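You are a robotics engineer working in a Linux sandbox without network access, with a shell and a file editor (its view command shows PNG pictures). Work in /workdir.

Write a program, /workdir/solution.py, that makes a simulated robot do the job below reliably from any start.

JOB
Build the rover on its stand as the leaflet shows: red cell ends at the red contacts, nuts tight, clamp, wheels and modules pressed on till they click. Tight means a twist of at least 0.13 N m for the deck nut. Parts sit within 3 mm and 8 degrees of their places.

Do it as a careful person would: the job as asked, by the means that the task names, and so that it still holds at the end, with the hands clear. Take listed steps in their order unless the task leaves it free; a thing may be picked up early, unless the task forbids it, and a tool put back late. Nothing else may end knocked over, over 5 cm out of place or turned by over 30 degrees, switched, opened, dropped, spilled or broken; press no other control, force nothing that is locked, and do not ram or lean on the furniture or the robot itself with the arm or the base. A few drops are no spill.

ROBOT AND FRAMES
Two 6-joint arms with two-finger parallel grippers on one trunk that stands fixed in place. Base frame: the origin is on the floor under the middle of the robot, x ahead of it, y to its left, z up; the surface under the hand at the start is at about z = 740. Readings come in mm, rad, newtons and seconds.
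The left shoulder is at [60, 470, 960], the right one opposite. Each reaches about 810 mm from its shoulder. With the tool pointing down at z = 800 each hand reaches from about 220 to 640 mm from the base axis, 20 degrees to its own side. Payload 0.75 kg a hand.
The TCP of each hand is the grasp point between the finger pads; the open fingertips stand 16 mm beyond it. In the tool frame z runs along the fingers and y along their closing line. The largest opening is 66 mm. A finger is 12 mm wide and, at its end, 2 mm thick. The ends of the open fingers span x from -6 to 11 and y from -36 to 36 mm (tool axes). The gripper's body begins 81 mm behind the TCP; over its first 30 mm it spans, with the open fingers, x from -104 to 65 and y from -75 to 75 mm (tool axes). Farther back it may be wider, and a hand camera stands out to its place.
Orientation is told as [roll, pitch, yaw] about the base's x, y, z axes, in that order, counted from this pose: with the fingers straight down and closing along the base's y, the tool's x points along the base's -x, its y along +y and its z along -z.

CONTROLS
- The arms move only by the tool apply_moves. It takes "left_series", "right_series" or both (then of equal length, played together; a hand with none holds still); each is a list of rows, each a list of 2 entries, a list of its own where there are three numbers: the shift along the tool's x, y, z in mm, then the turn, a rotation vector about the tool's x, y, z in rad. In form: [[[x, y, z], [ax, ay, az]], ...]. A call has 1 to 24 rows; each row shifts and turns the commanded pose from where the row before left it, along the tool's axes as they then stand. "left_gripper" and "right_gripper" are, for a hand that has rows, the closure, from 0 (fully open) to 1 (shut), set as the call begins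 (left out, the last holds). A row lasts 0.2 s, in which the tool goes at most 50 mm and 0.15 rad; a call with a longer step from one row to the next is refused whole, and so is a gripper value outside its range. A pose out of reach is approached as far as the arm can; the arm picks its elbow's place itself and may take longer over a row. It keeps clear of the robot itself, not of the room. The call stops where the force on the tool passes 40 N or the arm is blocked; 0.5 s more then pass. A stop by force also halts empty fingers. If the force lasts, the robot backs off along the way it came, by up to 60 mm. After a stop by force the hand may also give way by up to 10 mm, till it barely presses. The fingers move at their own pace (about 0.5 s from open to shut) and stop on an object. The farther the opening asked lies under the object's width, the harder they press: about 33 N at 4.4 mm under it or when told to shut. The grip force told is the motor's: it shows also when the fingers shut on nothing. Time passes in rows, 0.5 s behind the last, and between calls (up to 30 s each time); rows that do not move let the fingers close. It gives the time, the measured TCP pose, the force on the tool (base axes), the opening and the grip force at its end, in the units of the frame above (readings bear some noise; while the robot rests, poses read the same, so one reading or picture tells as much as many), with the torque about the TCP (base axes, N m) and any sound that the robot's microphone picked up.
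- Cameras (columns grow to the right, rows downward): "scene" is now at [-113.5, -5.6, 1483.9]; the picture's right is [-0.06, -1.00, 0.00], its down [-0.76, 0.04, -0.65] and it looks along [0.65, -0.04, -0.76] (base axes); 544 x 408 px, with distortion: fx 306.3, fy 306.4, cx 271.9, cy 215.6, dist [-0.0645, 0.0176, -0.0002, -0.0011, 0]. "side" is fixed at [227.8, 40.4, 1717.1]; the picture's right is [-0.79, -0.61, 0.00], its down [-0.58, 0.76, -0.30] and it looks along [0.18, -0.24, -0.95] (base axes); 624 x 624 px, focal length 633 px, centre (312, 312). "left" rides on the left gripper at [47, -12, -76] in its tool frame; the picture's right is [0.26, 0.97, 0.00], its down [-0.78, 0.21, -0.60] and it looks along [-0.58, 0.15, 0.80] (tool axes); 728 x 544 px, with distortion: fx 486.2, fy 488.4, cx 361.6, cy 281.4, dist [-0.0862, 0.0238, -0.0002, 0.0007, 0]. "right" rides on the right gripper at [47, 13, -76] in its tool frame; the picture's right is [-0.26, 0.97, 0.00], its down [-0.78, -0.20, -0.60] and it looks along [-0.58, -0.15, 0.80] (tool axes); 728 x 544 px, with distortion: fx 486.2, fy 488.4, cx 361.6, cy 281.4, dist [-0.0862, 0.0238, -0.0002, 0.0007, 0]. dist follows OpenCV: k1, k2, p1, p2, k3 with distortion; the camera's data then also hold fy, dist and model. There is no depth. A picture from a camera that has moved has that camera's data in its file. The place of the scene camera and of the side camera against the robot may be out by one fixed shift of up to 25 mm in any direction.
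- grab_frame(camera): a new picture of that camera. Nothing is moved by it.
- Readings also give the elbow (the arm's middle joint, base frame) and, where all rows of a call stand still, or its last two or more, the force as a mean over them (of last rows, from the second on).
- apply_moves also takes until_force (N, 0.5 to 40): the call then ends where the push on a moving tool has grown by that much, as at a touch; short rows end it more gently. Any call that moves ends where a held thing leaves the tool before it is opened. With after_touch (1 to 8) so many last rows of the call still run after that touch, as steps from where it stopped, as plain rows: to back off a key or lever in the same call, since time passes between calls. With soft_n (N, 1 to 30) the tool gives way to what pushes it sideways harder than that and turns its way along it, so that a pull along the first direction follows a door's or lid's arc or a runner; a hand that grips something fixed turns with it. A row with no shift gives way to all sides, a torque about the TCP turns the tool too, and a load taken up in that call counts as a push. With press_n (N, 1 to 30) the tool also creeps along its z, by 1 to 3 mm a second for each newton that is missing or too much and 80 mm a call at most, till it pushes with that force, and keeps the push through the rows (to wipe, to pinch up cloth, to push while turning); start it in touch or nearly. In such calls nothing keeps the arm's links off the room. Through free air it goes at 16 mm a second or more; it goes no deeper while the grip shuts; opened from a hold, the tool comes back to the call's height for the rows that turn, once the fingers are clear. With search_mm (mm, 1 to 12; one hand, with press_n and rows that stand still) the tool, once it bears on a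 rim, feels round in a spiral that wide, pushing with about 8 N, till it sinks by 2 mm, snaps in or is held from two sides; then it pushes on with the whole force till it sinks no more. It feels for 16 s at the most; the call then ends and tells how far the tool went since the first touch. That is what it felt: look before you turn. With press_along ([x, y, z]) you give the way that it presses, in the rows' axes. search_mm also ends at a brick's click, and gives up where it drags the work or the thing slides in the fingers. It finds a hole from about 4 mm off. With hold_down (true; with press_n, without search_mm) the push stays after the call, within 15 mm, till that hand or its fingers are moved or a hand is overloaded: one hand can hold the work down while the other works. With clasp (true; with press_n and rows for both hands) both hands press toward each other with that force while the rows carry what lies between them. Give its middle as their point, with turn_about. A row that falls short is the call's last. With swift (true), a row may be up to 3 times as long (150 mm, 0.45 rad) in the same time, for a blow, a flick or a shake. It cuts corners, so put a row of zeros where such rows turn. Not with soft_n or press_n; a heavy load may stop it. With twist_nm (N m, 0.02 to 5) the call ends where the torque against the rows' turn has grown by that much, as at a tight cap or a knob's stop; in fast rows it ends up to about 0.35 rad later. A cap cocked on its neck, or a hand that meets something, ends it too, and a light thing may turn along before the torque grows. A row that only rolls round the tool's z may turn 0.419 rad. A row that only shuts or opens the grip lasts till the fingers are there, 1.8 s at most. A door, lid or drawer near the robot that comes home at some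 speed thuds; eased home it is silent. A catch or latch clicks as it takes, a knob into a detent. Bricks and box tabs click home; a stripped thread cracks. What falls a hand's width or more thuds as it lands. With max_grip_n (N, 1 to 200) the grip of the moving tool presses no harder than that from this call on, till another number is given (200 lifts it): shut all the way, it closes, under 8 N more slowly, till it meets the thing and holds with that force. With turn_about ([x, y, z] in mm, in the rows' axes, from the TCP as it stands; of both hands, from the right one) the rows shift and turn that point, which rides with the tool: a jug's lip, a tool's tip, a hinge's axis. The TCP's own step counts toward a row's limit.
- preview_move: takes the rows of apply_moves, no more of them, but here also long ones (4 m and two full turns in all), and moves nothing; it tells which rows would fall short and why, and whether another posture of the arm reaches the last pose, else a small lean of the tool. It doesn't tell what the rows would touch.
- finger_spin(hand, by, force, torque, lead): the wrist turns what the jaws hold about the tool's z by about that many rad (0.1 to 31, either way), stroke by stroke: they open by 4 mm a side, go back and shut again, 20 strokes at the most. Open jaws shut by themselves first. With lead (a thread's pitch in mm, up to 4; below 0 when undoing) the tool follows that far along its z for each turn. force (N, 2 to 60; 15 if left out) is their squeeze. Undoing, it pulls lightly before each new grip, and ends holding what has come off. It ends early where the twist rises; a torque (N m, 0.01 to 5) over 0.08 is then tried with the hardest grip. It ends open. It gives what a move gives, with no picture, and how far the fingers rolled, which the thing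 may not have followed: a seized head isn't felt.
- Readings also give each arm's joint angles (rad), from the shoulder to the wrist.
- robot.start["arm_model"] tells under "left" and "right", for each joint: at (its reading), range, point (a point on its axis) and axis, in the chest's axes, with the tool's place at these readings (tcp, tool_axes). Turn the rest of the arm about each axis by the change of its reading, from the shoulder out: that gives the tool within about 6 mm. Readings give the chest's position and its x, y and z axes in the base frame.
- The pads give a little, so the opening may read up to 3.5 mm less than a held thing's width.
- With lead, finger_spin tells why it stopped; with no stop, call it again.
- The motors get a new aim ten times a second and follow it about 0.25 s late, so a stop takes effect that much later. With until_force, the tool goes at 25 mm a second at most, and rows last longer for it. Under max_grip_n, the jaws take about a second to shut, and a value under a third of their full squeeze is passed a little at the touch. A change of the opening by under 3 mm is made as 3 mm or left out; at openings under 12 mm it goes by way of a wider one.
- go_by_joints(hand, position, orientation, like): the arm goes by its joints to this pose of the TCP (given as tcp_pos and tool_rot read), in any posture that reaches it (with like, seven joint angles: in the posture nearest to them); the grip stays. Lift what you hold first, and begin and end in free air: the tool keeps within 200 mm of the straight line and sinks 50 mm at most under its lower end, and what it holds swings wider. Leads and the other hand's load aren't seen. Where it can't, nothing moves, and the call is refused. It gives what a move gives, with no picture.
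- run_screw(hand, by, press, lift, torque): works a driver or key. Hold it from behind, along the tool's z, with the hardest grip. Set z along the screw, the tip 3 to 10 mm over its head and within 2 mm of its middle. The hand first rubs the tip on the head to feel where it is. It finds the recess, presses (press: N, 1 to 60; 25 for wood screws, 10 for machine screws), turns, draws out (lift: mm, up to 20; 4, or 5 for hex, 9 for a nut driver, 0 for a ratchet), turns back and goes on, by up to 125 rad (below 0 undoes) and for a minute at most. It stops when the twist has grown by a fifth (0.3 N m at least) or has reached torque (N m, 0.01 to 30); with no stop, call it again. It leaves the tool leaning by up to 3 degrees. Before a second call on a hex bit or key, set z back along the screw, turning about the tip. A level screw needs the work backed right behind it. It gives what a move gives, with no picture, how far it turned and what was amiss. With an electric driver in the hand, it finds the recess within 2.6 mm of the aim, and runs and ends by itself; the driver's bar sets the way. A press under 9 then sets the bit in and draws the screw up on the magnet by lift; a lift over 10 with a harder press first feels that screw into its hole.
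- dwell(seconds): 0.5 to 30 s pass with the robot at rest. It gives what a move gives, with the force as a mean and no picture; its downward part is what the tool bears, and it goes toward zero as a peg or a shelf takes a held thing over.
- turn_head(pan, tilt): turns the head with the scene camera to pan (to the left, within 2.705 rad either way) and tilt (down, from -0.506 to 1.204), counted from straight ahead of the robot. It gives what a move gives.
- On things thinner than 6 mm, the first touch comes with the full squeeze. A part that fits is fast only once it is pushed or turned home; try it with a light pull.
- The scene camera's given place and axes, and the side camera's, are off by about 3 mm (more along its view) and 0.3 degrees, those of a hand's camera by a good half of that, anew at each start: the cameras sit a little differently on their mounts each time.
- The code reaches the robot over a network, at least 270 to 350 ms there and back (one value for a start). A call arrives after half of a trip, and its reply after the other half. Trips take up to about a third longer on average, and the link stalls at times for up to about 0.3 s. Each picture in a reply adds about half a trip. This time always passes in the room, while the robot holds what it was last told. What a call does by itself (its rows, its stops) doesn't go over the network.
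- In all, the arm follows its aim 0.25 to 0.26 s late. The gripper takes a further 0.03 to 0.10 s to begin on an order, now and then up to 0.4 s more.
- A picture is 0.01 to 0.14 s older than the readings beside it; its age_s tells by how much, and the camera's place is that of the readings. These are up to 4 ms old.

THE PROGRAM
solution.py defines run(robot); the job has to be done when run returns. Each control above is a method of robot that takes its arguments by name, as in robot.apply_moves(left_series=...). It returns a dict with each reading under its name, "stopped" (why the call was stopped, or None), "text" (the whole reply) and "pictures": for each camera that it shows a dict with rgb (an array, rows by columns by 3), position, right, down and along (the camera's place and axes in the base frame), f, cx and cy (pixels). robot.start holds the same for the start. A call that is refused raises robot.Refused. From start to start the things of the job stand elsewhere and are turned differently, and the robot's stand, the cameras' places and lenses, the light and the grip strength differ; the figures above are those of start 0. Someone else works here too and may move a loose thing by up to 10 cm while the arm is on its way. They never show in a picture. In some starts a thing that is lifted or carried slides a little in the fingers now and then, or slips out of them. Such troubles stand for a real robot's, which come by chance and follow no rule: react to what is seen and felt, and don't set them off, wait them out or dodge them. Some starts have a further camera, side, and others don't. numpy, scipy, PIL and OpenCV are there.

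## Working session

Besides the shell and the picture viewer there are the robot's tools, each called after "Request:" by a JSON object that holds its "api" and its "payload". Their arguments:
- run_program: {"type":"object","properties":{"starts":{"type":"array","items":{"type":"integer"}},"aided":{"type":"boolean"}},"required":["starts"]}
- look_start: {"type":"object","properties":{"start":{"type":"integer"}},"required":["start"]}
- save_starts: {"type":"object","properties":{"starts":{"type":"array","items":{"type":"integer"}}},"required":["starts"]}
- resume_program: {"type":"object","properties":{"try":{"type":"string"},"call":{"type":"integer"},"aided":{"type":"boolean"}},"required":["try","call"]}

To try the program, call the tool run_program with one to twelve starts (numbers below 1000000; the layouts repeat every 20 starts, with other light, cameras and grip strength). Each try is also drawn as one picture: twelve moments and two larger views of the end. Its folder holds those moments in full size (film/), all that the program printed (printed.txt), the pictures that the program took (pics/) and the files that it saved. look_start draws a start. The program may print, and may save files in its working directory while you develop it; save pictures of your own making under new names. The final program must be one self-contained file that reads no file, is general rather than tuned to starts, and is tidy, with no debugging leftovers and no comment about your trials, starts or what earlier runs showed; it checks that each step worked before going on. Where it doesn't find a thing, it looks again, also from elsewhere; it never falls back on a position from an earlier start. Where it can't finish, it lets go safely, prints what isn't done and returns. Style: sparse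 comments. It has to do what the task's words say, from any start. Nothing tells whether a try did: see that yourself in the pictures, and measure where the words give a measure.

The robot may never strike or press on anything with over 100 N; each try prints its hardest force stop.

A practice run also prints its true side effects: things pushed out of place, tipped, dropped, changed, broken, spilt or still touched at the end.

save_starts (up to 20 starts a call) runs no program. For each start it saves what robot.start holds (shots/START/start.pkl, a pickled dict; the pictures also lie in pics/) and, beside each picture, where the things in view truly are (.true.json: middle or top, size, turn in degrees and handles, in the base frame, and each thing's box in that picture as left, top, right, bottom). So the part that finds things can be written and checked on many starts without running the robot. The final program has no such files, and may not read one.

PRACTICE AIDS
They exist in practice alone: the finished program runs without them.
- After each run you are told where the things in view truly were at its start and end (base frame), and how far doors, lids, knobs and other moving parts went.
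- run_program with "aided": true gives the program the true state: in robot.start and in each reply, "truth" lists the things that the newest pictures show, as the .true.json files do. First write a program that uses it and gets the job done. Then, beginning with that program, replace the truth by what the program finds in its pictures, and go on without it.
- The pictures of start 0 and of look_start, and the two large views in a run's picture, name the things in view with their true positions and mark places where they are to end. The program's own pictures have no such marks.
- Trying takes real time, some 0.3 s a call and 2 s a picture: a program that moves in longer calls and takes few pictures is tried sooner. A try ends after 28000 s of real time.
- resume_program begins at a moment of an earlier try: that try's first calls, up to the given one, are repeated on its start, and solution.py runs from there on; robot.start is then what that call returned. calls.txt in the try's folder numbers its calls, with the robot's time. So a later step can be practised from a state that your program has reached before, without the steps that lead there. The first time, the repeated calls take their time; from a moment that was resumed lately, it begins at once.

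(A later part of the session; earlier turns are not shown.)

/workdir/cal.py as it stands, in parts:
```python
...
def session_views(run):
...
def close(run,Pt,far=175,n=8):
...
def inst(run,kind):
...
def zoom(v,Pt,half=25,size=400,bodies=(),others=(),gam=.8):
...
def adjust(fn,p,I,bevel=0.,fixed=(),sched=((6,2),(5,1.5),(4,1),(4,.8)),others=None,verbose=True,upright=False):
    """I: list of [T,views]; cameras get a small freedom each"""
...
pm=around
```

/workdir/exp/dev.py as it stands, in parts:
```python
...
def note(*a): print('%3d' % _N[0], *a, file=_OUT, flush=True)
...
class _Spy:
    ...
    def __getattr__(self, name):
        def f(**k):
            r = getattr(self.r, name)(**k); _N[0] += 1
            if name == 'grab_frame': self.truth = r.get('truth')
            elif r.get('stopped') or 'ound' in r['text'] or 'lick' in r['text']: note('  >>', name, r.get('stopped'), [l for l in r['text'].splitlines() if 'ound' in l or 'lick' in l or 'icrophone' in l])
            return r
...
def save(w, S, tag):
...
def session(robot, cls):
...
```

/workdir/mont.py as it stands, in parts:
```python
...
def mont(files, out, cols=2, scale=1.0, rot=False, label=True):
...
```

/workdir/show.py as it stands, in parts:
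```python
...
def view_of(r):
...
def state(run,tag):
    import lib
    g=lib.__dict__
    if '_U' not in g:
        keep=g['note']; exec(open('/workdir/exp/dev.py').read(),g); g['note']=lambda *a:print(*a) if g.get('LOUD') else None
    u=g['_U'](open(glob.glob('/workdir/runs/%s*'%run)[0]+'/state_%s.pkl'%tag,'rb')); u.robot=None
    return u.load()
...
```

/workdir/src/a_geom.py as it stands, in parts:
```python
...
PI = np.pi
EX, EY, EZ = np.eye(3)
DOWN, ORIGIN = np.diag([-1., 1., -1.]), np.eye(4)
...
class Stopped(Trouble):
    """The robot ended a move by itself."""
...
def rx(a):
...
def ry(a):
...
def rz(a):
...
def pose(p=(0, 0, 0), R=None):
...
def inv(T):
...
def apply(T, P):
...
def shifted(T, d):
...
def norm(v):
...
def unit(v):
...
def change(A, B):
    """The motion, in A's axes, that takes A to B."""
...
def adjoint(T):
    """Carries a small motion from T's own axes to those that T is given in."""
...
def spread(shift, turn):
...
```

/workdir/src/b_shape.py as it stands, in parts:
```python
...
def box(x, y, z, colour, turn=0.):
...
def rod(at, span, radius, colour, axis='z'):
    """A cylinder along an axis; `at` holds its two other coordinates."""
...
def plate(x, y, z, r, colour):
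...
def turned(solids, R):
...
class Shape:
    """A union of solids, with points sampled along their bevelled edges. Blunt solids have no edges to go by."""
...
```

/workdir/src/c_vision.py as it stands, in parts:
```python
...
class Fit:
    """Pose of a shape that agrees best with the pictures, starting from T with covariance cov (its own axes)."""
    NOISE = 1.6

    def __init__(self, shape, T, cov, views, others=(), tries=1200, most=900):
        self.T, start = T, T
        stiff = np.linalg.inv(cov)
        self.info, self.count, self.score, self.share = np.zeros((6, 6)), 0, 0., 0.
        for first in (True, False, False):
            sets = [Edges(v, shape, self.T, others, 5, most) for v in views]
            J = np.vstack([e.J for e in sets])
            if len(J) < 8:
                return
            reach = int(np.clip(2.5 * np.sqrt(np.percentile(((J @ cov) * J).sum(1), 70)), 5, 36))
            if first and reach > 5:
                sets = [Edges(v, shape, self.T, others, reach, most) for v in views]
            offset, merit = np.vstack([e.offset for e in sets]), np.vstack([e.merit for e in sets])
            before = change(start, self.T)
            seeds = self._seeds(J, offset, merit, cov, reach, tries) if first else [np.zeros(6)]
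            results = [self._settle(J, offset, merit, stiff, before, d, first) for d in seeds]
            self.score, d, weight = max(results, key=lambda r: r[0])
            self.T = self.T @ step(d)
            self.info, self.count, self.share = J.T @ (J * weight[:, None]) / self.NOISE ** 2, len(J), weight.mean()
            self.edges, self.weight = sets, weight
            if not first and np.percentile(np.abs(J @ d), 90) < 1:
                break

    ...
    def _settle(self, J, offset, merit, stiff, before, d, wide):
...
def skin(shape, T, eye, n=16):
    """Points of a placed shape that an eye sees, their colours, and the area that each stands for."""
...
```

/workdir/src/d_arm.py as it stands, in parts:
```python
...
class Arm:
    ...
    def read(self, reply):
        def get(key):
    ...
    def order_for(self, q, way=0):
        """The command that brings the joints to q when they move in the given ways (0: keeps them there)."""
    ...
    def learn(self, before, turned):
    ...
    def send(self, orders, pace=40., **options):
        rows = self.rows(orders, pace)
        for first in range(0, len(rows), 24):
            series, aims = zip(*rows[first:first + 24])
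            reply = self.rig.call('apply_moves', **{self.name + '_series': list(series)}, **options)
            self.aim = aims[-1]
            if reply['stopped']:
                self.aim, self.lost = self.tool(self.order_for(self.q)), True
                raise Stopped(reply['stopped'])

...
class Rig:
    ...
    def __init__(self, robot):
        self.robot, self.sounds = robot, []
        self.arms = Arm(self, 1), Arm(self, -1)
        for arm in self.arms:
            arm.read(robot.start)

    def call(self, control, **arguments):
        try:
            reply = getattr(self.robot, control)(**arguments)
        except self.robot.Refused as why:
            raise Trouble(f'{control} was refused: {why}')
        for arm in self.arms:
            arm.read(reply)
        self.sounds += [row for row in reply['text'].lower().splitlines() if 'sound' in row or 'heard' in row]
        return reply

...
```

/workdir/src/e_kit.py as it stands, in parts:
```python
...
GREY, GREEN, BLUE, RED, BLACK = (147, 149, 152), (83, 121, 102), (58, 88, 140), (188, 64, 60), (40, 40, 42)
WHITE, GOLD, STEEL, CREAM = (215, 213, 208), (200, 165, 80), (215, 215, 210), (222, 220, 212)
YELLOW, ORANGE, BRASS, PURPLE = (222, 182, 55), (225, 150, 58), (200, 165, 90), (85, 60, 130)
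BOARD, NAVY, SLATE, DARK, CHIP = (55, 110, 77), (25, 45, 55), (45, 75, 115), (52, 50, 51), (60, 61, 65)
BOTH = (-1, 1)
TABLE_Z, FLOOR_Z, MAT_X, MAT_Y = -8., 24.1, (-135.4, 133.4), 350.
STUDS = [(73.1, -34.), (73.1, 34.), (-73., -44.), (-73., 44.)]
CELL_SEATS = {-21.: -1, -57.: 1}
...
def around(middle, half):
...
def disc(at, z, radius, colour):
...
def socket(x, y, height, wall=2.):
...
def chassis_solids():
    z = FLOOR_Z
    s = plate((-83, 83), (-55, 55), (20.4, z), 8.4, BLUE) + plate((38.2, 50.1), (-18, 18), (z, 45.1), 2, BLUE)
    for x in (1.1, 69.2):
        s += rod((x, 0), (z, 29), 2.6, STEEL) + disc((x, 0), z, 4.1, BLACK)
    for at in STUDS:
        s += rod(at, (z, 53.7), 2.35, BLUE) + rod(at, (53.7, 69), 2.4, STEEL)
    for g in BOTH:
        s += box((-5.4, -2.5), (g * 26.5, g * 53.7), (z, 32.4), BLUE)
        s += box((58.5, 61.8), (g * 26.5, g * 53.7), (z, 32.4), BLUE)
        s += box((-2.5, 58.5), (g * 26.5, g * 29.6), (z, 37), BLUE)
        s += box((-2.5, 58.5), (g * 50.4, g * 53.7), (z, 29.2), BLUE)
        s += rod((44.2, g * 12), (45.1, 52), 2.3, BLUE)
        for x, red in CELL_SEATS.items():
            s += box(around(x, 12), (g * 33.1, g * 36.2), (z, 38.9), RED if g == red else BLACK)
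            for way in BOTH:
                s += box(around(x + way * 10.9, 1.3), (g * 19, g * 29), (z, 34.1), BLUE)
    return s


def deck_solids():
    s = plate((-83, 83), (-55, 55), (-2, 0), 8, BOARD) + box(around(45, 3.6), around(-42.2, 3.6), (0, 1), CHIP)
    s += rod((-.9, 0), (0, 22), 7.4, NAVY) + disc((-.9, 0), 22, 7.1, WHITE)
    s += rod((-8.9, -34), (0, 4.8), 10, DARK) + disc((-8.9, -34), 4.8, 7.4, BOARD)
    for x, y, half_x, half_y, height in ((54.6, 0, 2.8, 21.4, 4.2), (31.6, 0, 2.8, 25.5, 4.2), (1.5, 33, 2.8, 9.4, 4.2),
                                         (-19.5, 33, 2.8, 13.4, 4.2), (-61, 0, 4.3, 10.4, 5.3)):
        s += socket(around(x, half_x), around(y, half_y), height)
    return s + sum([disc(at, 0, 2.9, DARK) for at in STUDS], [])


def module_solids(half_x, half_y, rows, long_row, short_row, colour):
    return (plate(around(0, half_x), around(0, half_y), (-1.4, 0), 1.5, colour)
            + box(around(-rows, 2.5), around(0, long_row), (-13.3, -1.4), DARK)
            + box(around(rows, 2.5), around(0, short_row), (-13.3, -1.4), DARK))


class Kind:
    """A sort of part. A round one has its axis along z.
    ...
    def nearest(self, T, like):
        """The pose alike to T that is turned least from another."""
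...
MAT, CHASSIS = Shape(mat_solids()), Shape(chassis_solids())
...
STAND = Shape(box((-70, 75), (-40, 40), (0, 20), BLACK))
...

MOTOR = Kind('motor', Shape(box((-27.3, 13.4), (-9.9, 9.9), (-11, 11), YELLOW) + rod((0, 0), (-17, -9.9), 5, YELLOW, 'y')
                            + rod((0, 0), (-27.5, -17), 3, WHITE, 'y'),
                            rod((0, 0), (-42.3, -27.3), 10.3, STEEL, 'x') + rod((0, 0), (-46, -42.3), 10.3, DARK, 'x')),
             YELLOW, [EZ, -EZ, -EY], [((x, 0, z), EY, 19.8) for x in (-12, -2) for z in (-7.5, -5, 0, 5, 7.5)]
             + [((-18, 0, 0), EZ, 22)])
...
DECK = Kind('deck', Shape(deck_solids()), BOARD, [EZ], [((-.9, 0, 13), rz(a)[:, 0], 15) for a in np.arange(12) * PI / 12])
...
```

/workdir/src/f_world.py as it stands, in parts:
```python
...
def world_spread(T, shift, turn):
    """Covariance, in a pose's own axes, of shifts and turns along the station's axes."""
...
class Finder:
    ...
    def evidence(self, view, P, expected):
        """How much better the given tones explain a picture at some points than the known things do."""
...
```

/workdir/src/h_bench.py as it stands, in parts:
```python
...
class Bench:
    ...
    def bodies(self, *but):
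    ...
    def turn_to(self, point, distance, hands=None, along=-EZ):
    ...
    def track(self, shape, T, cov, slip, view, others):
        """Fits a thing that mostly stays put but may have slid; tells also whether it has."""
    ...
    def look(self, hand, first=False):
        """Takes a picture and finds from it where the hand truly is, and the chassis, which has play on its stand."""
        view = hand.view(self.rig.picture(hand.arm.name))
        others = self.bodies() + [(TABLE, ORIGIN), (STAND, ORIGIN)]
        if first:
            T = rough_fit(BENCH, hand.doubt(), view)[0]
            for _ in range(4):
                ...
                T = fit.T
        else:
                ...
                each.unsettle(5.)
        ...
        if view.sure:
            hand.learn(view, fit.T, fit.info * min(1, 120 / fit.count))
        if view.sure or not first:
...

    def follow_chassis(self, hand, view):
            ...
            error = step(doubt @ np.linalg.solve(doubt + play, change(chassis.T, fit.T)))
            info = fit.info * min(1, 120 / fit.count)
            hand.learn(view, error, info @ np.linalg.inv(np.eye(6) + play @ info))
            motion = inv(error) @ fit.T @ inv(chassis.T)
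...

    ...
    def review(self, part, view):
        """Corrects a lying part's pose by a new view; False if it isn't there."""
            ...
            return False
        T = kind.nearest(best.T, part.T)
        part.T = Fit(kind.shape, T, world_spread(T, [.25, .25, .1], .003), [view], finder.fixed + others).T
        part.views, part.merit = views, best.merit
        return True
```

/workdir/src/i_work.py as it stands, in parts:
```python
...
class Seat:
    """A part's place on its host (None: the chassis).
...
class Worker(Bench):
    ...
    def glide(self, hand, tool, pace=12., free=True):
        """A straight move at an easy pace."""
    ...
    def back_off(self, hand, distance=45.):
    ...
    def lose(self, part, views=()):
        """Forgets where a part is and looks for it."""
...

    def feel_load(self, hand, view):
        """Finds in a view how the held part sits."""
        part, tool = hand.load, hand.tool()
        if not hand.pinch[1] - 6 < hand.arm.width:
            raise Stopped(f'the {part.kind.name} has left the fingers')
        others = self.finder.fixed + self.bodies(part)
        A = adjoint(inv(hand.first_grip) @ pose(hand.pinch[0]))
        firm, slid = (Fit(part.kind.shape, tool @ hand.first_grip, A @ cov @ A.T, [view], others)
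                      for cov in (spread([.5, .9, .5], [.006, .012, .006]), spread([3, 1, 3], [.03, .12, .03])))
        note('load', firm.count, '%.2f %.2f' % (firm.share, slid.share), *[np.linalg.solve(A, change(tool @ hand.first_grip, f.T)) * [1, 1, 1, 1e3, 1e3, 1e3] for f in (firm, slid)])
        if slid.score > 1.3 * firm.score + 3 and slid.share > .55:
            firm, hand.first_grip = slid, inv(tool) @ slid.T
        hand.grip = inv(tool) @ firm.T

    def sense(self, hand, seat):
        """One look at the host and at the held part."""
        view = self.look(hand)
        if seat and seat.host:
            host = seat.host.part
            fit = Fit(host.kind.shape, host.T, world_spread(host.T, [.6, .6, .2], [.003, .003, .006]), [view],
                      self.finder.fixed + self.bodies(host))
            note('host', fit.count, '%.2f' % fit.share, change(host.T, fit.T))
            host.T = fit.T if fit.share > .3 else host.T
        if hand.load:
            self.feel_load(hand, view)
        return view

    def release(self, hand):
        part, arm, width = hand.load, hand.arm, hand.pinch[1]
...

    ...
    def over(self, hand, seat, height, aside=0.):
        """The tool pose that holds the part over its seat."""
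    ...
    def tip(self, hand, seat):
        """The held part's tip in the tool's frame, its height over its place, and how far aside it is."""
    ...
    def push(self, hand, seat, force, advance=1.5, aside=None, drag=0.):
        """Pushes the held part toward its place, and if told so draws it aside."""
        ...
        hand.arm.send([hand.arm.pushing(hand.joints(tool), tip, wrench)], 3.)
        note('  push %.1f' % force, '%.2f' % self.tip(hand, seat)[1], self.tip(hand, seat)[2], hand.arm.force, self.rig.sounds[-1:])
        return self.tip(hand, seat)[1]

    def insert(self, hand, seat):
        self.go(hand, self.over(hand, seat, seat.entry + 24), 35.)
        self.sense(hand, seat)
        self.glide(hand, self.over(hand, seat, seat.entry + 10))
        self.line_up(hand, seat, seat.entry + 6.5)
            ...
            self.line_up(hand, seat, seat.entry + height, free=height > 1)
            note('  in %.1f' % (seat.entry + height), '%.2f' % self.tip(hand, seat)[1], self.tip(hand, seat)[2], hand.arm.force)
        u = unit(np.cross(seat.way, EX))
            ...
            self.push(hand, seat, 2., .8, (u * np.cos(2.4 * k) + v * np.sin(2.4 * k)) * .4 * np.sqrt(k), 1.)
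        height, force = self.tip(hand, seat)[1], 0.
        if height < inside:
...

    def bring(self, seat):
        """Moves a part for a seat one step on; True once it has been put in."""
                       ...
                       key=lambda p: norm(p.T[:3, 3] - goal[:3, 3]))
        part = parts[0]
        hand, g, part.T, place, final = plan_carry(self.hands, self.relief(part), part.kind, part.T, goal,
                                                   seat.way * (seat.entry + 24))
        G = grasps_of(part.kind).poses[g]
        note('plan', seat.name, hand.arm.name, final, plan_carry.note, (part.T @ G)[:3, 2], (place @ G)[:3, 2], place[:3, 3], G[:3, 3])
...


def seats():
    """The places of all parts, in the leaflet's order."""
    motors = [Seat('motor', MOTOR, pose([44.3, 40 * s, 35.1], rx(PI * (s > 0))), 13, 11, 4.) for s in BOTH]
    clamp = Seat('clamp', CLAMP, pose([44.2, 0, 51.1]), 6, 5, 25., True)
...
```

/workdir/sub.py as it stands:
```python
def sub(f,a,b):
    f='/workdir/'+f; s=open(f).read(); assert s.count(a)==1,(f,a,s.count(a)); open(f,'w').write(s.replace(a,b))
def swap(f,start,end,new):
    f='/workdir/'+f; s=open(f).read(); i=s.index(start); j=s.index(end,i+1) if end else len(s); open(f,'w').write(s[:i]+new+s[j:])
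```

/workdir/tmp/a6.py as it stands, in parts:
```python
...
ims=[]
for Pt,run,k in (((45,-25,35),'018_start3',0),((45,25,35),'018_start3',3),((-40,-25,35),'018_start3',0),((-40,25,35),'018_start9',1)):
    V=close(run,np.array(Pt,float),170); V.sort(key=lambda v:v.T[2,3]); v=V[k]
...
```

View /workdir/tmp/m.png

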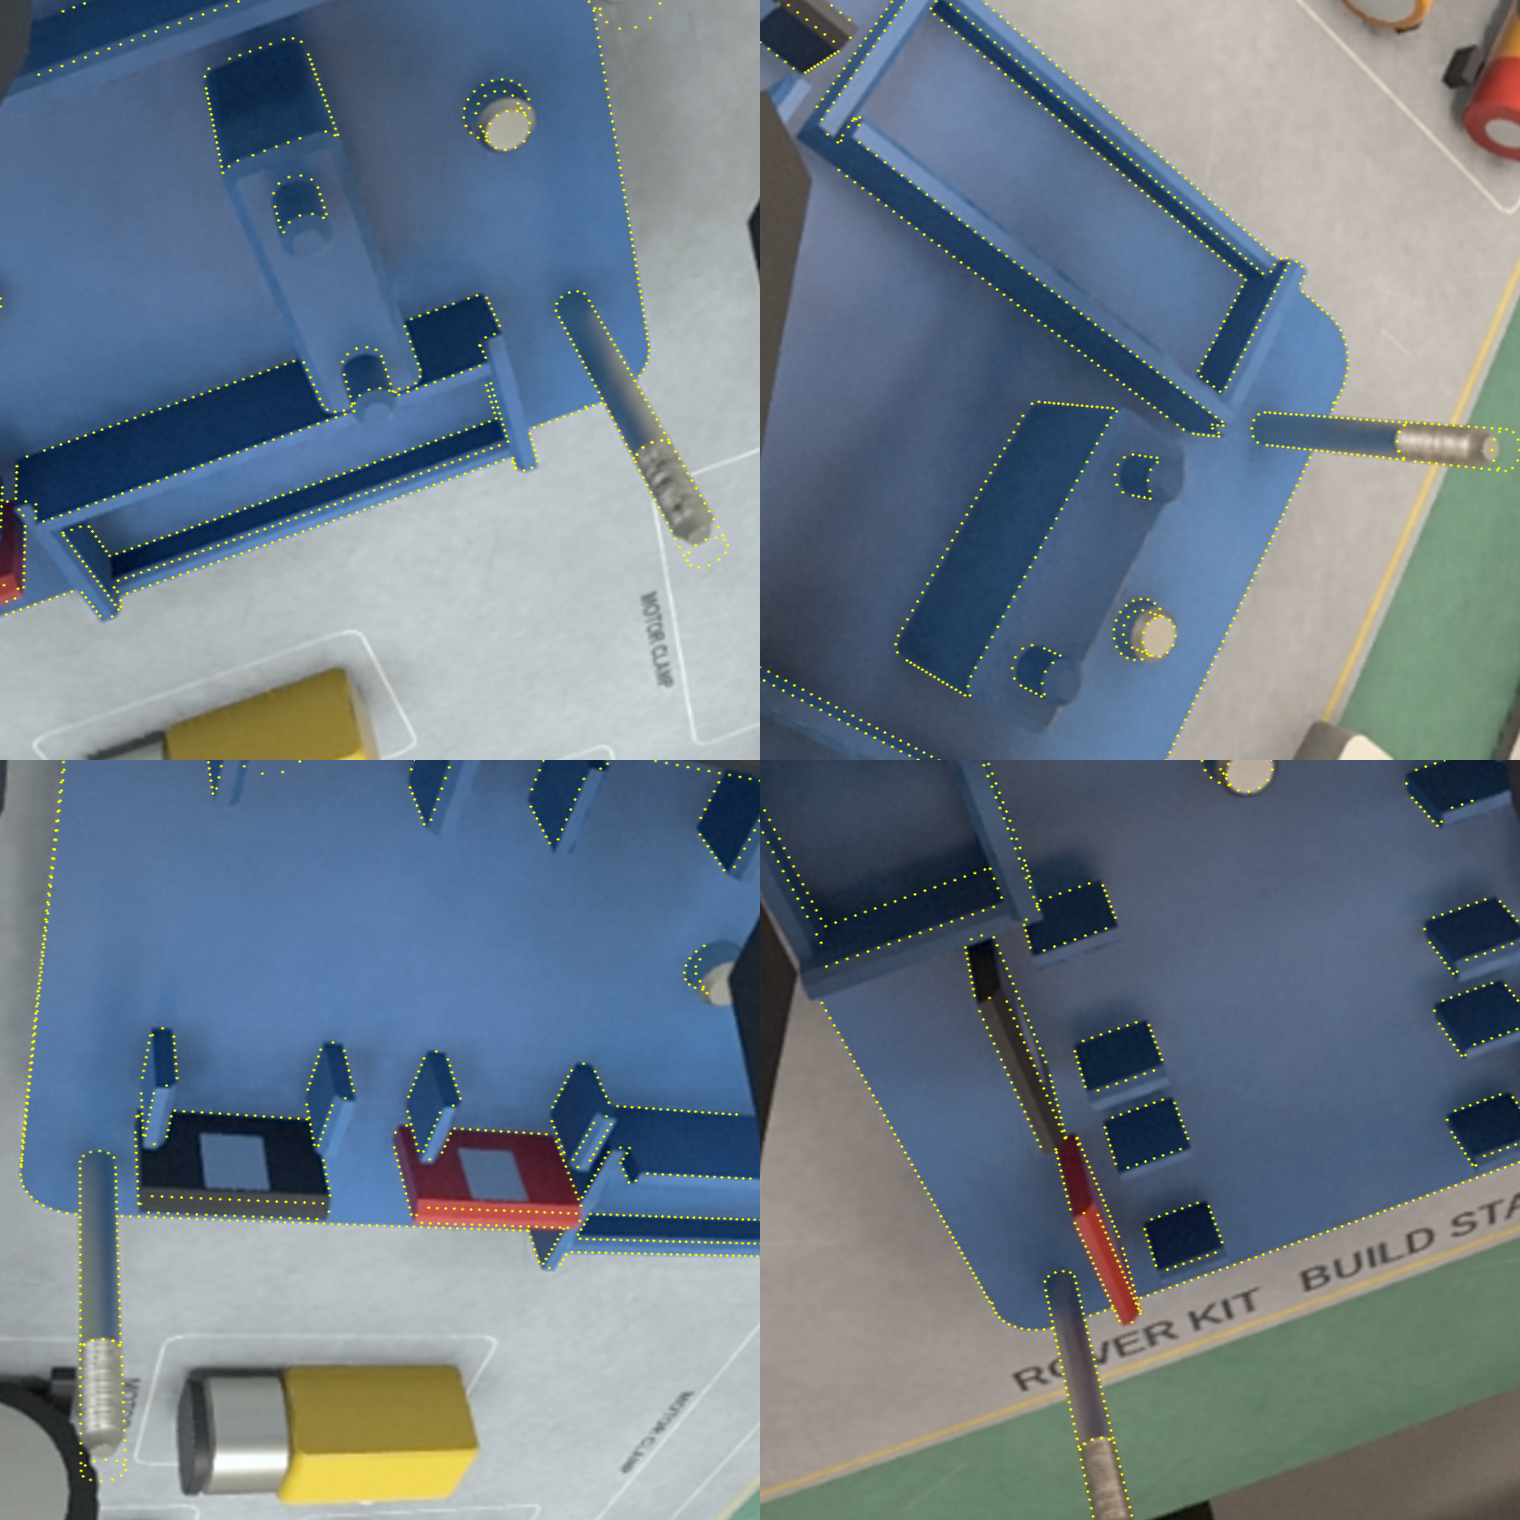

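```bash
cd /workdir && cat > tmp/a7.py <<'EOF'
from cal import *
def chassis(p):
    z=p.z
    s = plate(pm(0,p.x), pm(0,p.y), (p.zb, z), p.r, BLUE) + plate(pm(p.tx,p.tw), pm(0,p.tl), (z, p.tz), 2, BLUE)
    for x in (p.p0, p.p1): s += rod((x, 0), (z, p.pz), p.pr, STEEL)
    for g in BOTH:
        for at in ((p.s0x,g*p.s0y),(p.s1x,g*p.s1y)):
            s += rod(at, (z, p.sm), p.sr, BLUE) + rod(at, (p.sm, p.st-1.4), p.sr2, STEEL)+ disc(at,p.st,p.sr3,STEEL)
        s += box((p.a0, p.a1), (g * p.i0, g * p.o1), (z, p.az), BLUE)
        s += box((p.b0, p.b1), (g * p.i0, g * p.o1), (z, p.az), BLUE)
        s += box((p.a1, p.b0), (g * p.i0, g * p.i1), (z, p.iz), BLUE)
        s += box((p.a1, p.b0), (g * p.o0, g * p.o1), (z, p.oz), BLUE)
        s += rod((p.tx, g * p.gy), (p.tz, p.gz), p.gr, BLUE)
        for x, red in ((p.c0,-1),(p.c1,1)):
            s += box(around(x, p.cw), (g * p.cy0, g * p.cy1), (z, p.cz), RED if g == red else BLACK)
            for way in BOTH: s += box(around(x + way * p.ro, p.rw), (g * p.ry0, g * p.ry1), (z, p.rz), BLUE)
    return s
p=dict(z=24.1,x=83,y=55,zb=20.4,r=8.4,tx=44.15,tw=6,tl=18,tz=45.1,p0=1.1,p1=69.2,pz=29,pr=2.8,s0x=73.1,s0y=34,s1x=-73,s1y=44,sm=53.7,sr=2.35,sr2=2.4,st=67.5,sr3=1.2,a0=-5.4,a1=-2.5,b0=58.5,b1=61.8,i0=26.5,i1=29.6,o0=50.4,o1=53.7,az=32.4,iz=37,oz=29.2,gy=12,gz=52,gr=2.3,c0=-21,c1=-57,cw=12,cy0=33.1,cy1=36.2,cz=38.9,ro=10.9,rw=1.3,ry0=19,ry1=29,rz=34.1)
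I=[]
for run in ('018_start9','018_start3'):
    V=[]
    for c,r in session_views(run)[:20]: v=view_of(r); v.r=r; V.append(v)
    I.append([np.eye(4),V]); print(change(ORIGIN,r['chassis']))
for b in (0,.7): adjust(chassis,dict(p),[list(i) for i in I],b,fixed=('z',),others=lambda v:[(MAT,ORIGIN),(STAND,ORIGIN)])
def deck(p):
    s=plate(pm(0,p.x),pm(0,p.y),(-p.t,0),p.r,BOARD)+rod((p.kx,p.ky),(0,p.kh),p.kr,NAVY)+disc((p.kx,p.ky),p.kh,p.kw,WHITE)+rod((p.sx,p.sy),(0,p.sh),p.sr,DARK)+disc((p.sx,p.sy),p.sh,p.si,BOARD)
    for g in BOTH: s+=disc((p.h1x,g*p.h1y),0,p.hr,DARK)+disc((p.h0x,g*p.h0y),0,p.hr,DARK)
    for k in 'abcde': s+=socket(pm(p[k+'x'],p[k+'w']),pm(p[k+'y'],p[k+'l']),p[k+'h'],p.wall)
    return s+box(pm(p.ix,3.6),pm(p.iy,3.6),(0,1),CHIP)
p=dict(x=83,y=55,t=2,r=8,kx=-.9,ky=0,kh=22,kr=7.4,kw=7.1,sx=-8.9,sy=-34,sh=4.8,sr=10,si=7.4,h1x=73.1,h1y=34,h0x=-73,h0y=44,hr=2.9,wall=2,ix=45,iy=-42.2)
for k,row in zip('abcde',((54.6, 0, 2.8, 21.4, 4.2), (31.6, 0, 2.8, 25.5, 4.2), (1.5, 33, 2.8, 9.4, 4.2),(-19.5, 33, 2.8, 13.4, 4.2), (-61, 0, 4.3, 10.4, 5.3))): p.update({k+n:x for n,x in zip('xywlh',row)})
I=[]
for run in ('018_start9','018_start3'):
    T=inst(run,DECK)[0]; I.append([T,close(run,T[:3,3]+[-45,0,0],170,5)+close(run,T[:3,3]+[40,0,0],170,5)])
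for b in (0,.6): adjust(deck,dict(p),[list(i) for i in I],b)
ims=[zoom(v,apply(I[1][0],Pt),42,760,[(DECK.shape,I[1][0])],gam=.6) for v,Pt in ((I[1][1][2],(-35,0,0)),(I[1][1][7],(25,0,0)))]
mont(ims,'tmp/m.png',2,1)
EOF
./py tmp/a7.py
```

```text
[ 0.06  0.13 -0.   -0.    0.   -0.  ]
[ 0.06  0.14  0.   -0.    0.   -0.  ]
bevel 0.0 share 0.516 rms 0.31: x=83.08, y=55.06, zb=20.09, r=8.46, tx=44.05, tw=6.03, tl=17.95, tz=45.30, p0=0.99, p1=69.07, pz=29.10, pr=2.56, s0x=73.06, s0y=34.04, s1x=-73.10, s1y=44.06, sm=53.70, sr=2.36, sr2=2.49, st=65.90, sr3=1.77, a0=-5.42, a1=-2.45, b0=58.51, b1=61.47, i0=26.53, i1=29.70, o0=50.39, o1=53.66, az=32.24, iz=36.91, oz=29.29, gy=12.01, gz=52.47, gr=2.39, c0=-21.02, c1=-57.08, cw=11.97, cy0=33.16, cy1=36.17, cz=39.03, ro=10.94, rw=1.30, ry0=19.07, ry1=28.99, rz=34.43 [ 0.08  0.05 -0.07] [ 0.04  0.07 -0.07]
bevel 0.7 share 0.467 rms 0.39: x=83.38, y=55.31, zb=19.91, r=8.77, tx=44.04, tw=6.24, tl=17.96, tz=45.48, p0=1.01, p1=69.13, pz=29.31, pr=2.77, s0x=73.08, s0y=34.03, s1x=-73.08, s1y=44.06, sm=53.40, sr=2.37, sr2=2.51, st=66.46, sr3=1.52, a0=-5.59, a1=-2.20, b0=58.32, b1=61.68, i0=26.29, i1=30.00, o0=50.08, o1=53.86, az=32.47, iz=37.12, oz=29.52, gy=12.01, gz=52.45, gr=2.41, c0=-20.98, c1=-57.03, cw=12.12, cy0=32.98, cy1=36.34, cz=39.20, ro=10.90, rw=1.51, ry0=18.96, ry1=29.10, rz=34.54 [ 0.05  0.05 -0.07] [ 0.01  0.08 -0.08]
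bevel 0.0 share 0.531 rms 0.34: x=83.09, y=55.13, t=2.33?, r=8.44?, kx=-0.99, ky=-0.04, kh=22.12, kr=7.76, kw=7.03, sx=-8.98, sy=-34.09, sh=4.93, sr=9.97, si=7.43, h1x=73.01, h1y=34.07, h0x=-72.99, h0y=44.08, hr=2.92, wall=1.98, ix=45.06, iy=-42.18, ax=54.57, ay=-0.05, aw=2.90, al=21.45, ah=4.31, bx=31.56, by=-0.04, bw=2.91, bl=25.48, bh=4.35, cx=1.52, cy=33.05, cw=2.89, cl=9.43, ch=4.32, dx=-19.46, dy=33.06, dw=2.92, dl=13.43, dh=4.32, ex=-61.05, ey=-0.00, ew=4.42, el=10.40, eh=5.77 [ 22.   275.47  14.41] [ 22.05 275.46  14.46]
bevel 0.6 share 0.533 rms 0.33: x=83.21, y=55.24, t=1.52?, r=8.55?, kx=-0.99, ky=-0.06, kh=22.17, kr=7.78, kw=7.04, sx=-8.97, sy=-34.07, sh=5.16, sr=10.13, si=7.47, h1x=73.03, h1y=34.07, h0x=-72.98, h0y=44.08, hr=2.92, wall=2.18, ix=45.03, iy=-42.12, ax=54.57, ay=-0.05, aw=2.82, al=21.35, ah=4.51, bx=31.56, by=-0.04, bw=2.82, bl=25.38, bh=4.54, cx=1.55, cy=33.03, cw=2.81, cl=9.35, ch=4.50, dx=-19.44, dy=33.03, dw=2.82, dl=13.35, dh=4.49, ex=-61.02, ey=-0.01, ew=4.34, el=10.32, eh=5.92 [ 22.   275.48  14.39] [ 22.04 275.46  14.44]
```

View /workdir/tmp/m.png

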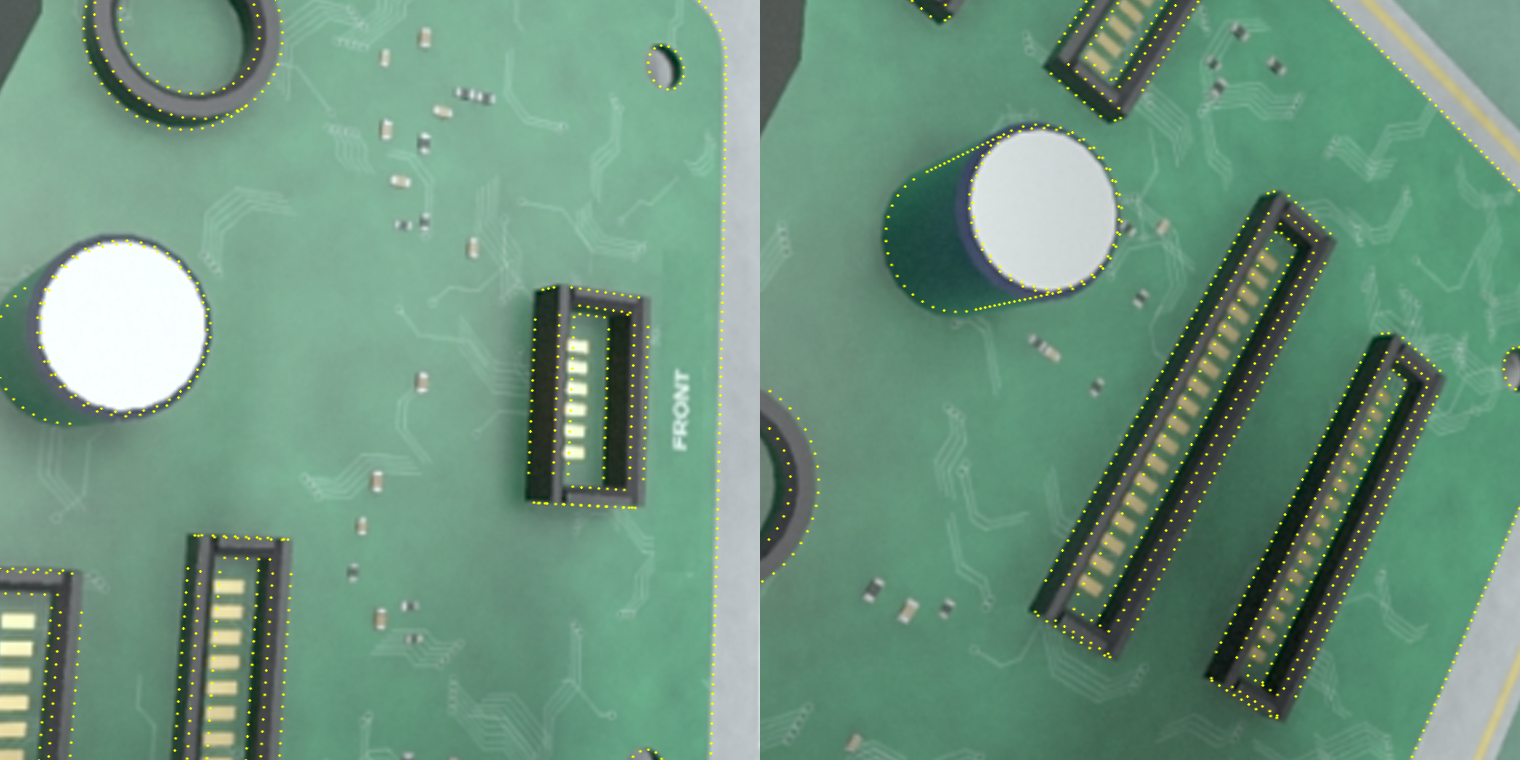

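```bash
cd /workdir && cat > tmp/e.py <<'EOF'
from sub import *
K='src/e_kit.py'
sub(K,"STUDS = [(73.1, -34.), (73.1, 34.), (-73., -44.), (-73., 44.)]","STUDS = [(73.05, -34.), (73.05, 34.), (-73.05, -44.), (-73.05, 44.)]")
sub(K,"(20.4, z), 8.4, BLUE) + plate((38.2, 50.1), (-18, 18), (z, 45.1), 2, BLUE)","(20.1, z), 8.4, BLUE) + plate((38.05, 50.05), (-18, 18), (z, 45.3), 2, BLUE)")
sub(K,"for x in (1.1, 69.2):","for x in (1., 69.1):")
sub(K,"rod(at, (53.7, 69), 2.4, STEEL)","rod(at, (53.7, 65.6), 2.45, STEEL)")
sub(K,"box((58.5, 61.8),","box((58.5, 61.5),")
sub(K,"rod((44.2, g * 12), (45.1, 52), 2.3, BLUE)","rod((44.05, g * 12), (45.3, 52.5), 2.4, BLUE)")
sub(K,"(z, 34.1), BLUE)","(z, 34.4), BLUE)")
swap(K,"    s += rod((-.9, 0)","    return s + sum([disc(at, 0, 2.9",'''    s += rod((-1, 0), (0, 22.1), 7.8, NAVY) + disc((-1, 0), 22.1, 7, WHITE)
    s += rod((-9, -34), (0, 4.9), 10, DARK) + disc((-9, -34), 4.9, 7.4, BOARD)
    for x, y, half_x, half_y, height in ((54.5, 0, 2.9, 21.4, 4.3), (31.5, 0, 2.9, 25.4, 4.3), (1.5, 33, 2.9, 9.4, 4.3),
                                         (-19.5, 33, 2.9, 13.4, 4.3), (-61, 0, 4.4, 10.4, 5.8)):
        s += socket(around(x, half_x), around(y, half_y), height)
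''')
s=open(K).read().replace('(-13.3, -1.4)','(-13.5, -1.5)').replace('(-1.4, 0), 1.5','(-1.5, 0), 1.5'); open(K,'w').write(s)
swap(K,"MOTOR = Kind(",None,'''MOTOR = Kind('motor', Shape(box((-26, 14), (-10, 10), (-11, 11), YELLOW) + rod((0, 0), (-17.3, -8), 4.9, YELLOW, 'y')
                            + rod((0, 0), (-27.8, -16), 3, WHITE, 'y'),
                            rod((0, 0), (-42.3, -26), 9.9, STEEL, 'x') + rod((0, 0), (-46.2, -42.3), 9.9, DARK, 'x'), 1.2),
             YELLOW, [EZ, -EZ, -EY], [((x, 0, z), EY, 20) for x in (-12, -2) for z in (-7.5, -5, 0, 5, 7.5)]
             + [((-18, 0, 0), EZ, 22)])
WHEEL = Kind('wheel', Shape(rod((0, 0), (-8, 8), 25.9, DARK) + disc((0, 0), 8, 20, CREAM) + disc((0, 0), -8, 20, CREAM)
                            + disc((0, 0), 8.05, 4, GREY) + disc((0, 0), -8.05, 7, (235, 130, 85)), bevel=1.5),
             DARK, [EX, EZ, -EZ], [((0, 0, 0), EY, 51.5)], round_=True)
CELL = Kind('cell', Shape(rod((0, 0), (-32.3, 21), 9, ORANGE) + rod((0, 0), (21, 32.3), 9, RED)
                          + disc((0, 0), 32.3, 4.2, STEEL) + disc((0, 0), -32.3, 6.9, STEEL)),
            ORANGE, [EX, EZ, -EZ], [((0, 0, z), EY, 18) for z in (0, -8, 8)], round_=True)
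CLAMP = Kind('clamp', Shape(plate((-7.05, 7.05), (-49.1, 49.1), (-5, 5), 3.4, CREAM)
                            + sum([disc((0, 12 * s), 5 * t, 2.9, DARK) for s in BOTH for t in BOTH], [])),
             CREAM, [EZ, EX], [((0, y, 0), EX, 14.1) for y in (0, -14, 14)] + [((0, 0, 0), EZ, 10)],
             [rx(PI), ry(PI), rz(PI)])
SPACER = Kind('spacer', Shape(rod((0, 0), (-17, 17), 6.5, BRASS) + sum([disc((0, 0), 17 * s, 3.3, (45, 30, 8)) for s in BOTH], [])),
              BRASS, [EZ, EX], [((0, 0, z), EY, 13) for z in (4, 10)], [rx(PI)], True)
NUT = Kind('nut', Shape(rod((0, 0), (-4.1, 4.1), 10.9, DARK) + rod((0, 0), (-8, -4.1), 6.5, DARK)
                        + sum([disc((0, 0), z, 2.8, (42, 32, 12)) for z in (-8, 4.1)], [])),
           DARK, [EZ, -EZ, EX], [((0, 0, z), EY, 21.8) for z in (0, 2)], round_=True)
DECK = Kind('deck', Shape(deck_solids()), BOARD, [EZ], [((-1, 0, 13), rz(a)[:, 0], 15.8) for a in np.arange(12) * PI / 12])
CONTROLLER = Kind('controller', Shape(
    module_solids(14, 26, 11.5, 25, 21, PURPLE) + box((-3.7, 3.7), (17, 25), (0, 3.2), STEEL)
    + box((-6.4, 6.4), (-24, -14.2), (0, 2.5), STEEL) + box(around(0, 4.4), around(2, 4.4), (0, 1), CHIP, PI / 4)),
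    PURPLE, [EZ, -EZ, EX, -EX], [((0, 0, -3.5), EX, 28), ((0, 0, -1), EY, 52)])
DRIVER = Kind('driver', Shape(module_solids(13, 14, 10.5, 13, 9, RED) + box((-6.4, 6.4), (-2.5, 10.5), (0, 8.3), DARK)
                              + rod((0, -9), (0, 7), 2.9, WHITE)),
              RED, [EZ, EX, -EX, EY, -EY, -EZ], [((0, 0, -3.5), EX, 26), ((0, 0, -1), EY, 28)])
SOUNDER = Kind('sounder', Shape(rod((0, 0), (-6, 6), 11, CREAM) + rod((0, 0), (-11.5, -5), 6.9, DARK)
                                + disc((0, 0), 6, 6, GOLD) + disc((0, 0), 6.05, 1.8, DARK), bevel=1.),
               CREAM, [EZ, EX, -EZ], [((0, 0, 0), EY, 22)], round_=True)
RANGE = Kind('range sensor', Shape(turned(plate((-11, 11), (-22.5, 22.5), (-1.6, 0), 1.8, SLATE), ry(PI / 2))
                                   + box((-7.4, .6), (-10, 10), (-25, -11), DARK)
                                   + sum([rod((13 * s, 0), (-12.5, -1.6), 8, STEEL, 'x') for s in BOTH], [])),
             SLATE, [(1, 0, .26), EX, -EX, EZ], [((-.8, 0, 2), EY, 45)])
''')
V='src/c_vision.py'
sub(V,'''    """Pose of a shape that agrees best with the pictures, starting from T with covariance cov (its own axes)."""
    NOISE = 1.6

    def __init__(self, shape, T, cov, views, others=(), tries=1200, most=900):''','''    """Pose of a shape that agrees best with the pictures, starting from T with covariance cov (its own axes).

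    The edge points together count for no more than `worth` independent ones.
    """
    NOISE = 1.6

    def __init__(self, shape, T, cov, views, others=(), tries=1200, most=900, worth=1e4):''')
sub(V,'''            before = change(start, self.T)
''','''            before, excess = change(start, self.T), max(1, len(J) / worth)
''')
sub(V,"self._settle(J, offset, merit, stiff, before, d, first)","self._settle(J, offset, merit, stiff * excess, before, d, first)")
sub(V,"self.info, self.count, self.share = J.T @ (J * weight[:, None]) / self.NOISE ** 2, len(J), weight.mean()\n            self.edges, self.weight = sets, weight","self.info = J.T @ (J * weight[:, None]) / self.NOISE ** 2 / max(excess, len(J) / 120)\n            self.count, self.share = len(J), weight.mean()")
B='src/h_bench.py'
sub(B,"fit.T, fit.info * min(1, 120 / fit.count))","fit.T, fit.info)")
sub(B,"""            info = fit.info * min(1, 120 / fit.count)
            hand.learn(view, error, info @ np.linalg.inv(np.eye(6) + play @ info))""","""            hand.learn(view, error, fit.info @ np.linalg.inv(np.eye(6) + play @ fit.info))""")
sub(B,'''        T = kind.nearest(best.T, part.T)
''','''        T = kind.nearest(best.T, part.T)
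        if kind is WHEEL:
            sides = [T, T @ pose(R=rx(PI))]
            T = max(sides, key=lambda T: sum(finder.evidence(v, *skin(kind.shape, T, v.T[:3, 3], 30)[:2]).sum() for v in views)
                    + 4 * T[:3, 2] @ part.T[:3, 2])
            note('sides', [[round(float(finder.evidence(v, *skin(kind.shape, T, v.T[:3, 3], 30)[:2]).sum())) for v in views] for T in sides], T[:3, 2])
''')
sub('src/d_arm.py',"self.aim, self.lost = self.tool(self.order_for(self.q)), True\n                raise","self.aim, self.lost = self.tool(self.q), True\n                raise")
sub('src/d_arm.py',"self.robot, self.sounds = robot, []","self.robot, self.clicks = robot, 0")
sub('src/d_arm.py',"""        self.sounds += [row for row in reply['text'].lower().splitlines() if 'sound' in row or 'heard' in row]
""","""        heard = reply['text'].lower().partition('heard:')[2].partition('\\n')[0]
        self.clicks += 'snap' in heard or 'click' in heard
""")
sub('exp/dev.py',"""elif r.get('stopped') or 'ound' in r['text'] or 'lick' in r['text']: note('  >>', name, r.get('stopped'), [l for l in r['text'].splitlines() if 'ound' in l or 'lick' in l or 'icrophone' in l])""",
"""if r.get('stopped') or 'heard' in r['text']: note('  >>', name, r.get('stopped'), [l for l in r['text'].splitlines() if 'heard' in l])""")
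W='src/i_work.py'
swap(W,"    def feel_load(","    def release(",'''    def feel_load(self, hand, view):
        """Finds in a view how the held part sits."""
        part, tool = hand.load, hand.tool()
        if hand.arm.width < hand.pinch[1] - 6:
            raise Stopped(f'the {part.kind.name} has left the fingers')
        others = self.finder.fixed + self.bodies(part)
        A = adjoint(inv(hand.first_grip) @ pose(hand.pinch[0]))
        firm, slid = (Fit(part.kind.shape, tool @ hand.first_grip, A @ cov @ A.T, [view], others, worth=60)
                      for cov in (spread([.6, .9, .6], [.006, .015, .006]), spread([3, 1, 3], [.012, .12, .012])))
        note('load', firm.count, '%.2f %.2f' % (firm.share, slid.share), *[np.linalg.solve(A, change(tool @ hand.first_grip, f.T)) * [1, 1, 1, 1e3, 1e3, 1e3] for f in (firm, slid)])
        if slid.share > 1.2 * firm.share + .04:
            firm, hand.first_grip = slid, inv(tool) @ slid.T
        hand.grip = inv(tool) @ firm.T

    def sense(self, hand, seat):
        """One look at the host and at the held part."""
        view = self.look(hand)
        if seat and seat.host:
            host = seat.host.part
            fit, _ = self.track(host.kind.shape, host.T, world_spread(host.T, [.4, .4, .15], [.002, .002, .005]),
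                                world_spread(host.T, [2, 2, .5], [.01, .01, .02]), view, self.finder.fixed + self.bodies(host))
            note('host', fit.count, '%.2f' % fit.share, change(host.T, fit.T) * [1, 1, 1, 1e3, 1e3, 1e3])
            host.T = fit.T if fit.share > .25 else host.T
        if hand.load:
            self.feel_load(hand, view)
        return view

''')
sub(W,", hand.arm.force, self.rig.sounds[-1:])",", hand.arm.force)")
swap(W,"        height, force = self.tip(hand, seat)[1], 0.","        self.sense(hand, seat)\n        note('seated'",'''        height, force, clicks = self.tip(hand, seat)[1], 0., self.rig.clicks
        if height < inside:
            if height > 12:
                self.glide(hand, self.over(hand, seat, 5), 6., False)
            for _ in range(16):
                before, height = height, self.push(hand, seat, force)
                if self.rig.clicks > clicks or norm(hand.arm.force) > 35:
                    break
                if before - height < .8:
                    if force >= seat.push:
                        break
                    force = min(force + max(2, seat.push / 7), seat.push)
''')
sub(W,'''        part = parts[0]
''','''        part = parts[0]
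        if part.kind is WHEEL:
            self.see_face(part)
''')
sub(W,'''    def bring(self, seat):''','''    def see_face(self, wheel):
        """A wheel's hub can only be told from its cap in a view from the side."""
        centre, axis = wheel.T[:3, 3], wheel.T[:3, 2]
        if all(abs(unit(v.T[:3, 3] - centre) @ axis) < .5 or norm(v.T[:3, 3] - centre) > 260 for v in wheel.views):
            view = self.look(self.turn_to(centre, 190, along=unit(-axis * np.sign(axis @ centre) - EZ)))
            if not self.review(wheel, view):
                self.lose(wheel, [view])

    def recover(self):
        """Frees a hand that was stopped, and looks for a part that it has lost."""
        hand = self.active
        part = hand.load
        if part and hand.arm.width > hand.pinch[1] - 6:
            return self.glide(hand, shifted(hand.tool(), 25 * EZ), 8., False)
        if part:
            part.T, hand.load = hand.held, None
        self.back_off(hand, 30)
        if part:
            self.lose(part)

    def bring(self, seat):''')
swap(W,"    motors = [Seat(",None,'''    motors = [Seat('motor', MOTOR, pose([44, 40 * s, 35.1], rx(PI * (s > 0))), 13, 11, 4.) for s in BOTH]
    clamp = Seat('clamp', CLAMP, pose([44.05, 0, 51.1]), 6.5, 5, 35., True)
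    wheels = [Seat('wheel', WHEEL, pose([0, -25.5, 0], rx(-PI / 2)), 10.3, 8, 35., True, s * EY, motor)
              for s, motor in zip(BOTH, motors)]
    cells = [Seat('cell', CELL, pose([x, 0, 33.1], rx(-red * PI / 2)), 15, 9, 8.) for x, red in CELL_SEATS.items()]
    spacers = [Seat('spacer', SPACER, pose([*at, 41.1]), 42.5, 17, 2.) for at in STUDS]
    deck = Seat('deck', DECK, pose([0, 0, 60.1]), 8.5, 2, 4.)
    nuts = [Seat('nut', NUT, pose([*at, 68.1]), 6.5, 8, 3.) for at in STUDS]
    modules = [Seat(kind.name, kind, pose(at), entry, at[2], 35., True, host=deck) for kind, at, entry in (
        (CONTROLLER, (43, 0, 13.5), 4.4), (DRIVER, (-9, 33, 13.5), 4.4), (SOUNDER, (-9, -34, 11.5), 5), (RANGE, (-57.6, 0, 25), 5.9))]
    return [*motors, clamp, *wheels, *cells, *spacers, deck, *nuts, *modules]
''')
EOF
./py tmp/e.py; cat > exp/r1.py <<'EOF'
def run(robot):
    try:
        w, S, cfg = session(robot, Worker)
        for i in cfg['steps']:
            for attempt in range(6):
                try:
                    try:
                        if w.bring(S[i]): break
                    except Stopped as e: note('STOPPED', e); w.recover()
                except Moved as e: note('MOVED', e)
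            save(w, S, i)
    except Exception: note(traceback.format_exc())
EOF
echo '{"steps":[0,1,2,3,4,5,6,7,8,9,10,11]}' > exp/cfg.json; python3 build.py exp/dev.py exp/r1.py
```

```text
(no output)
```

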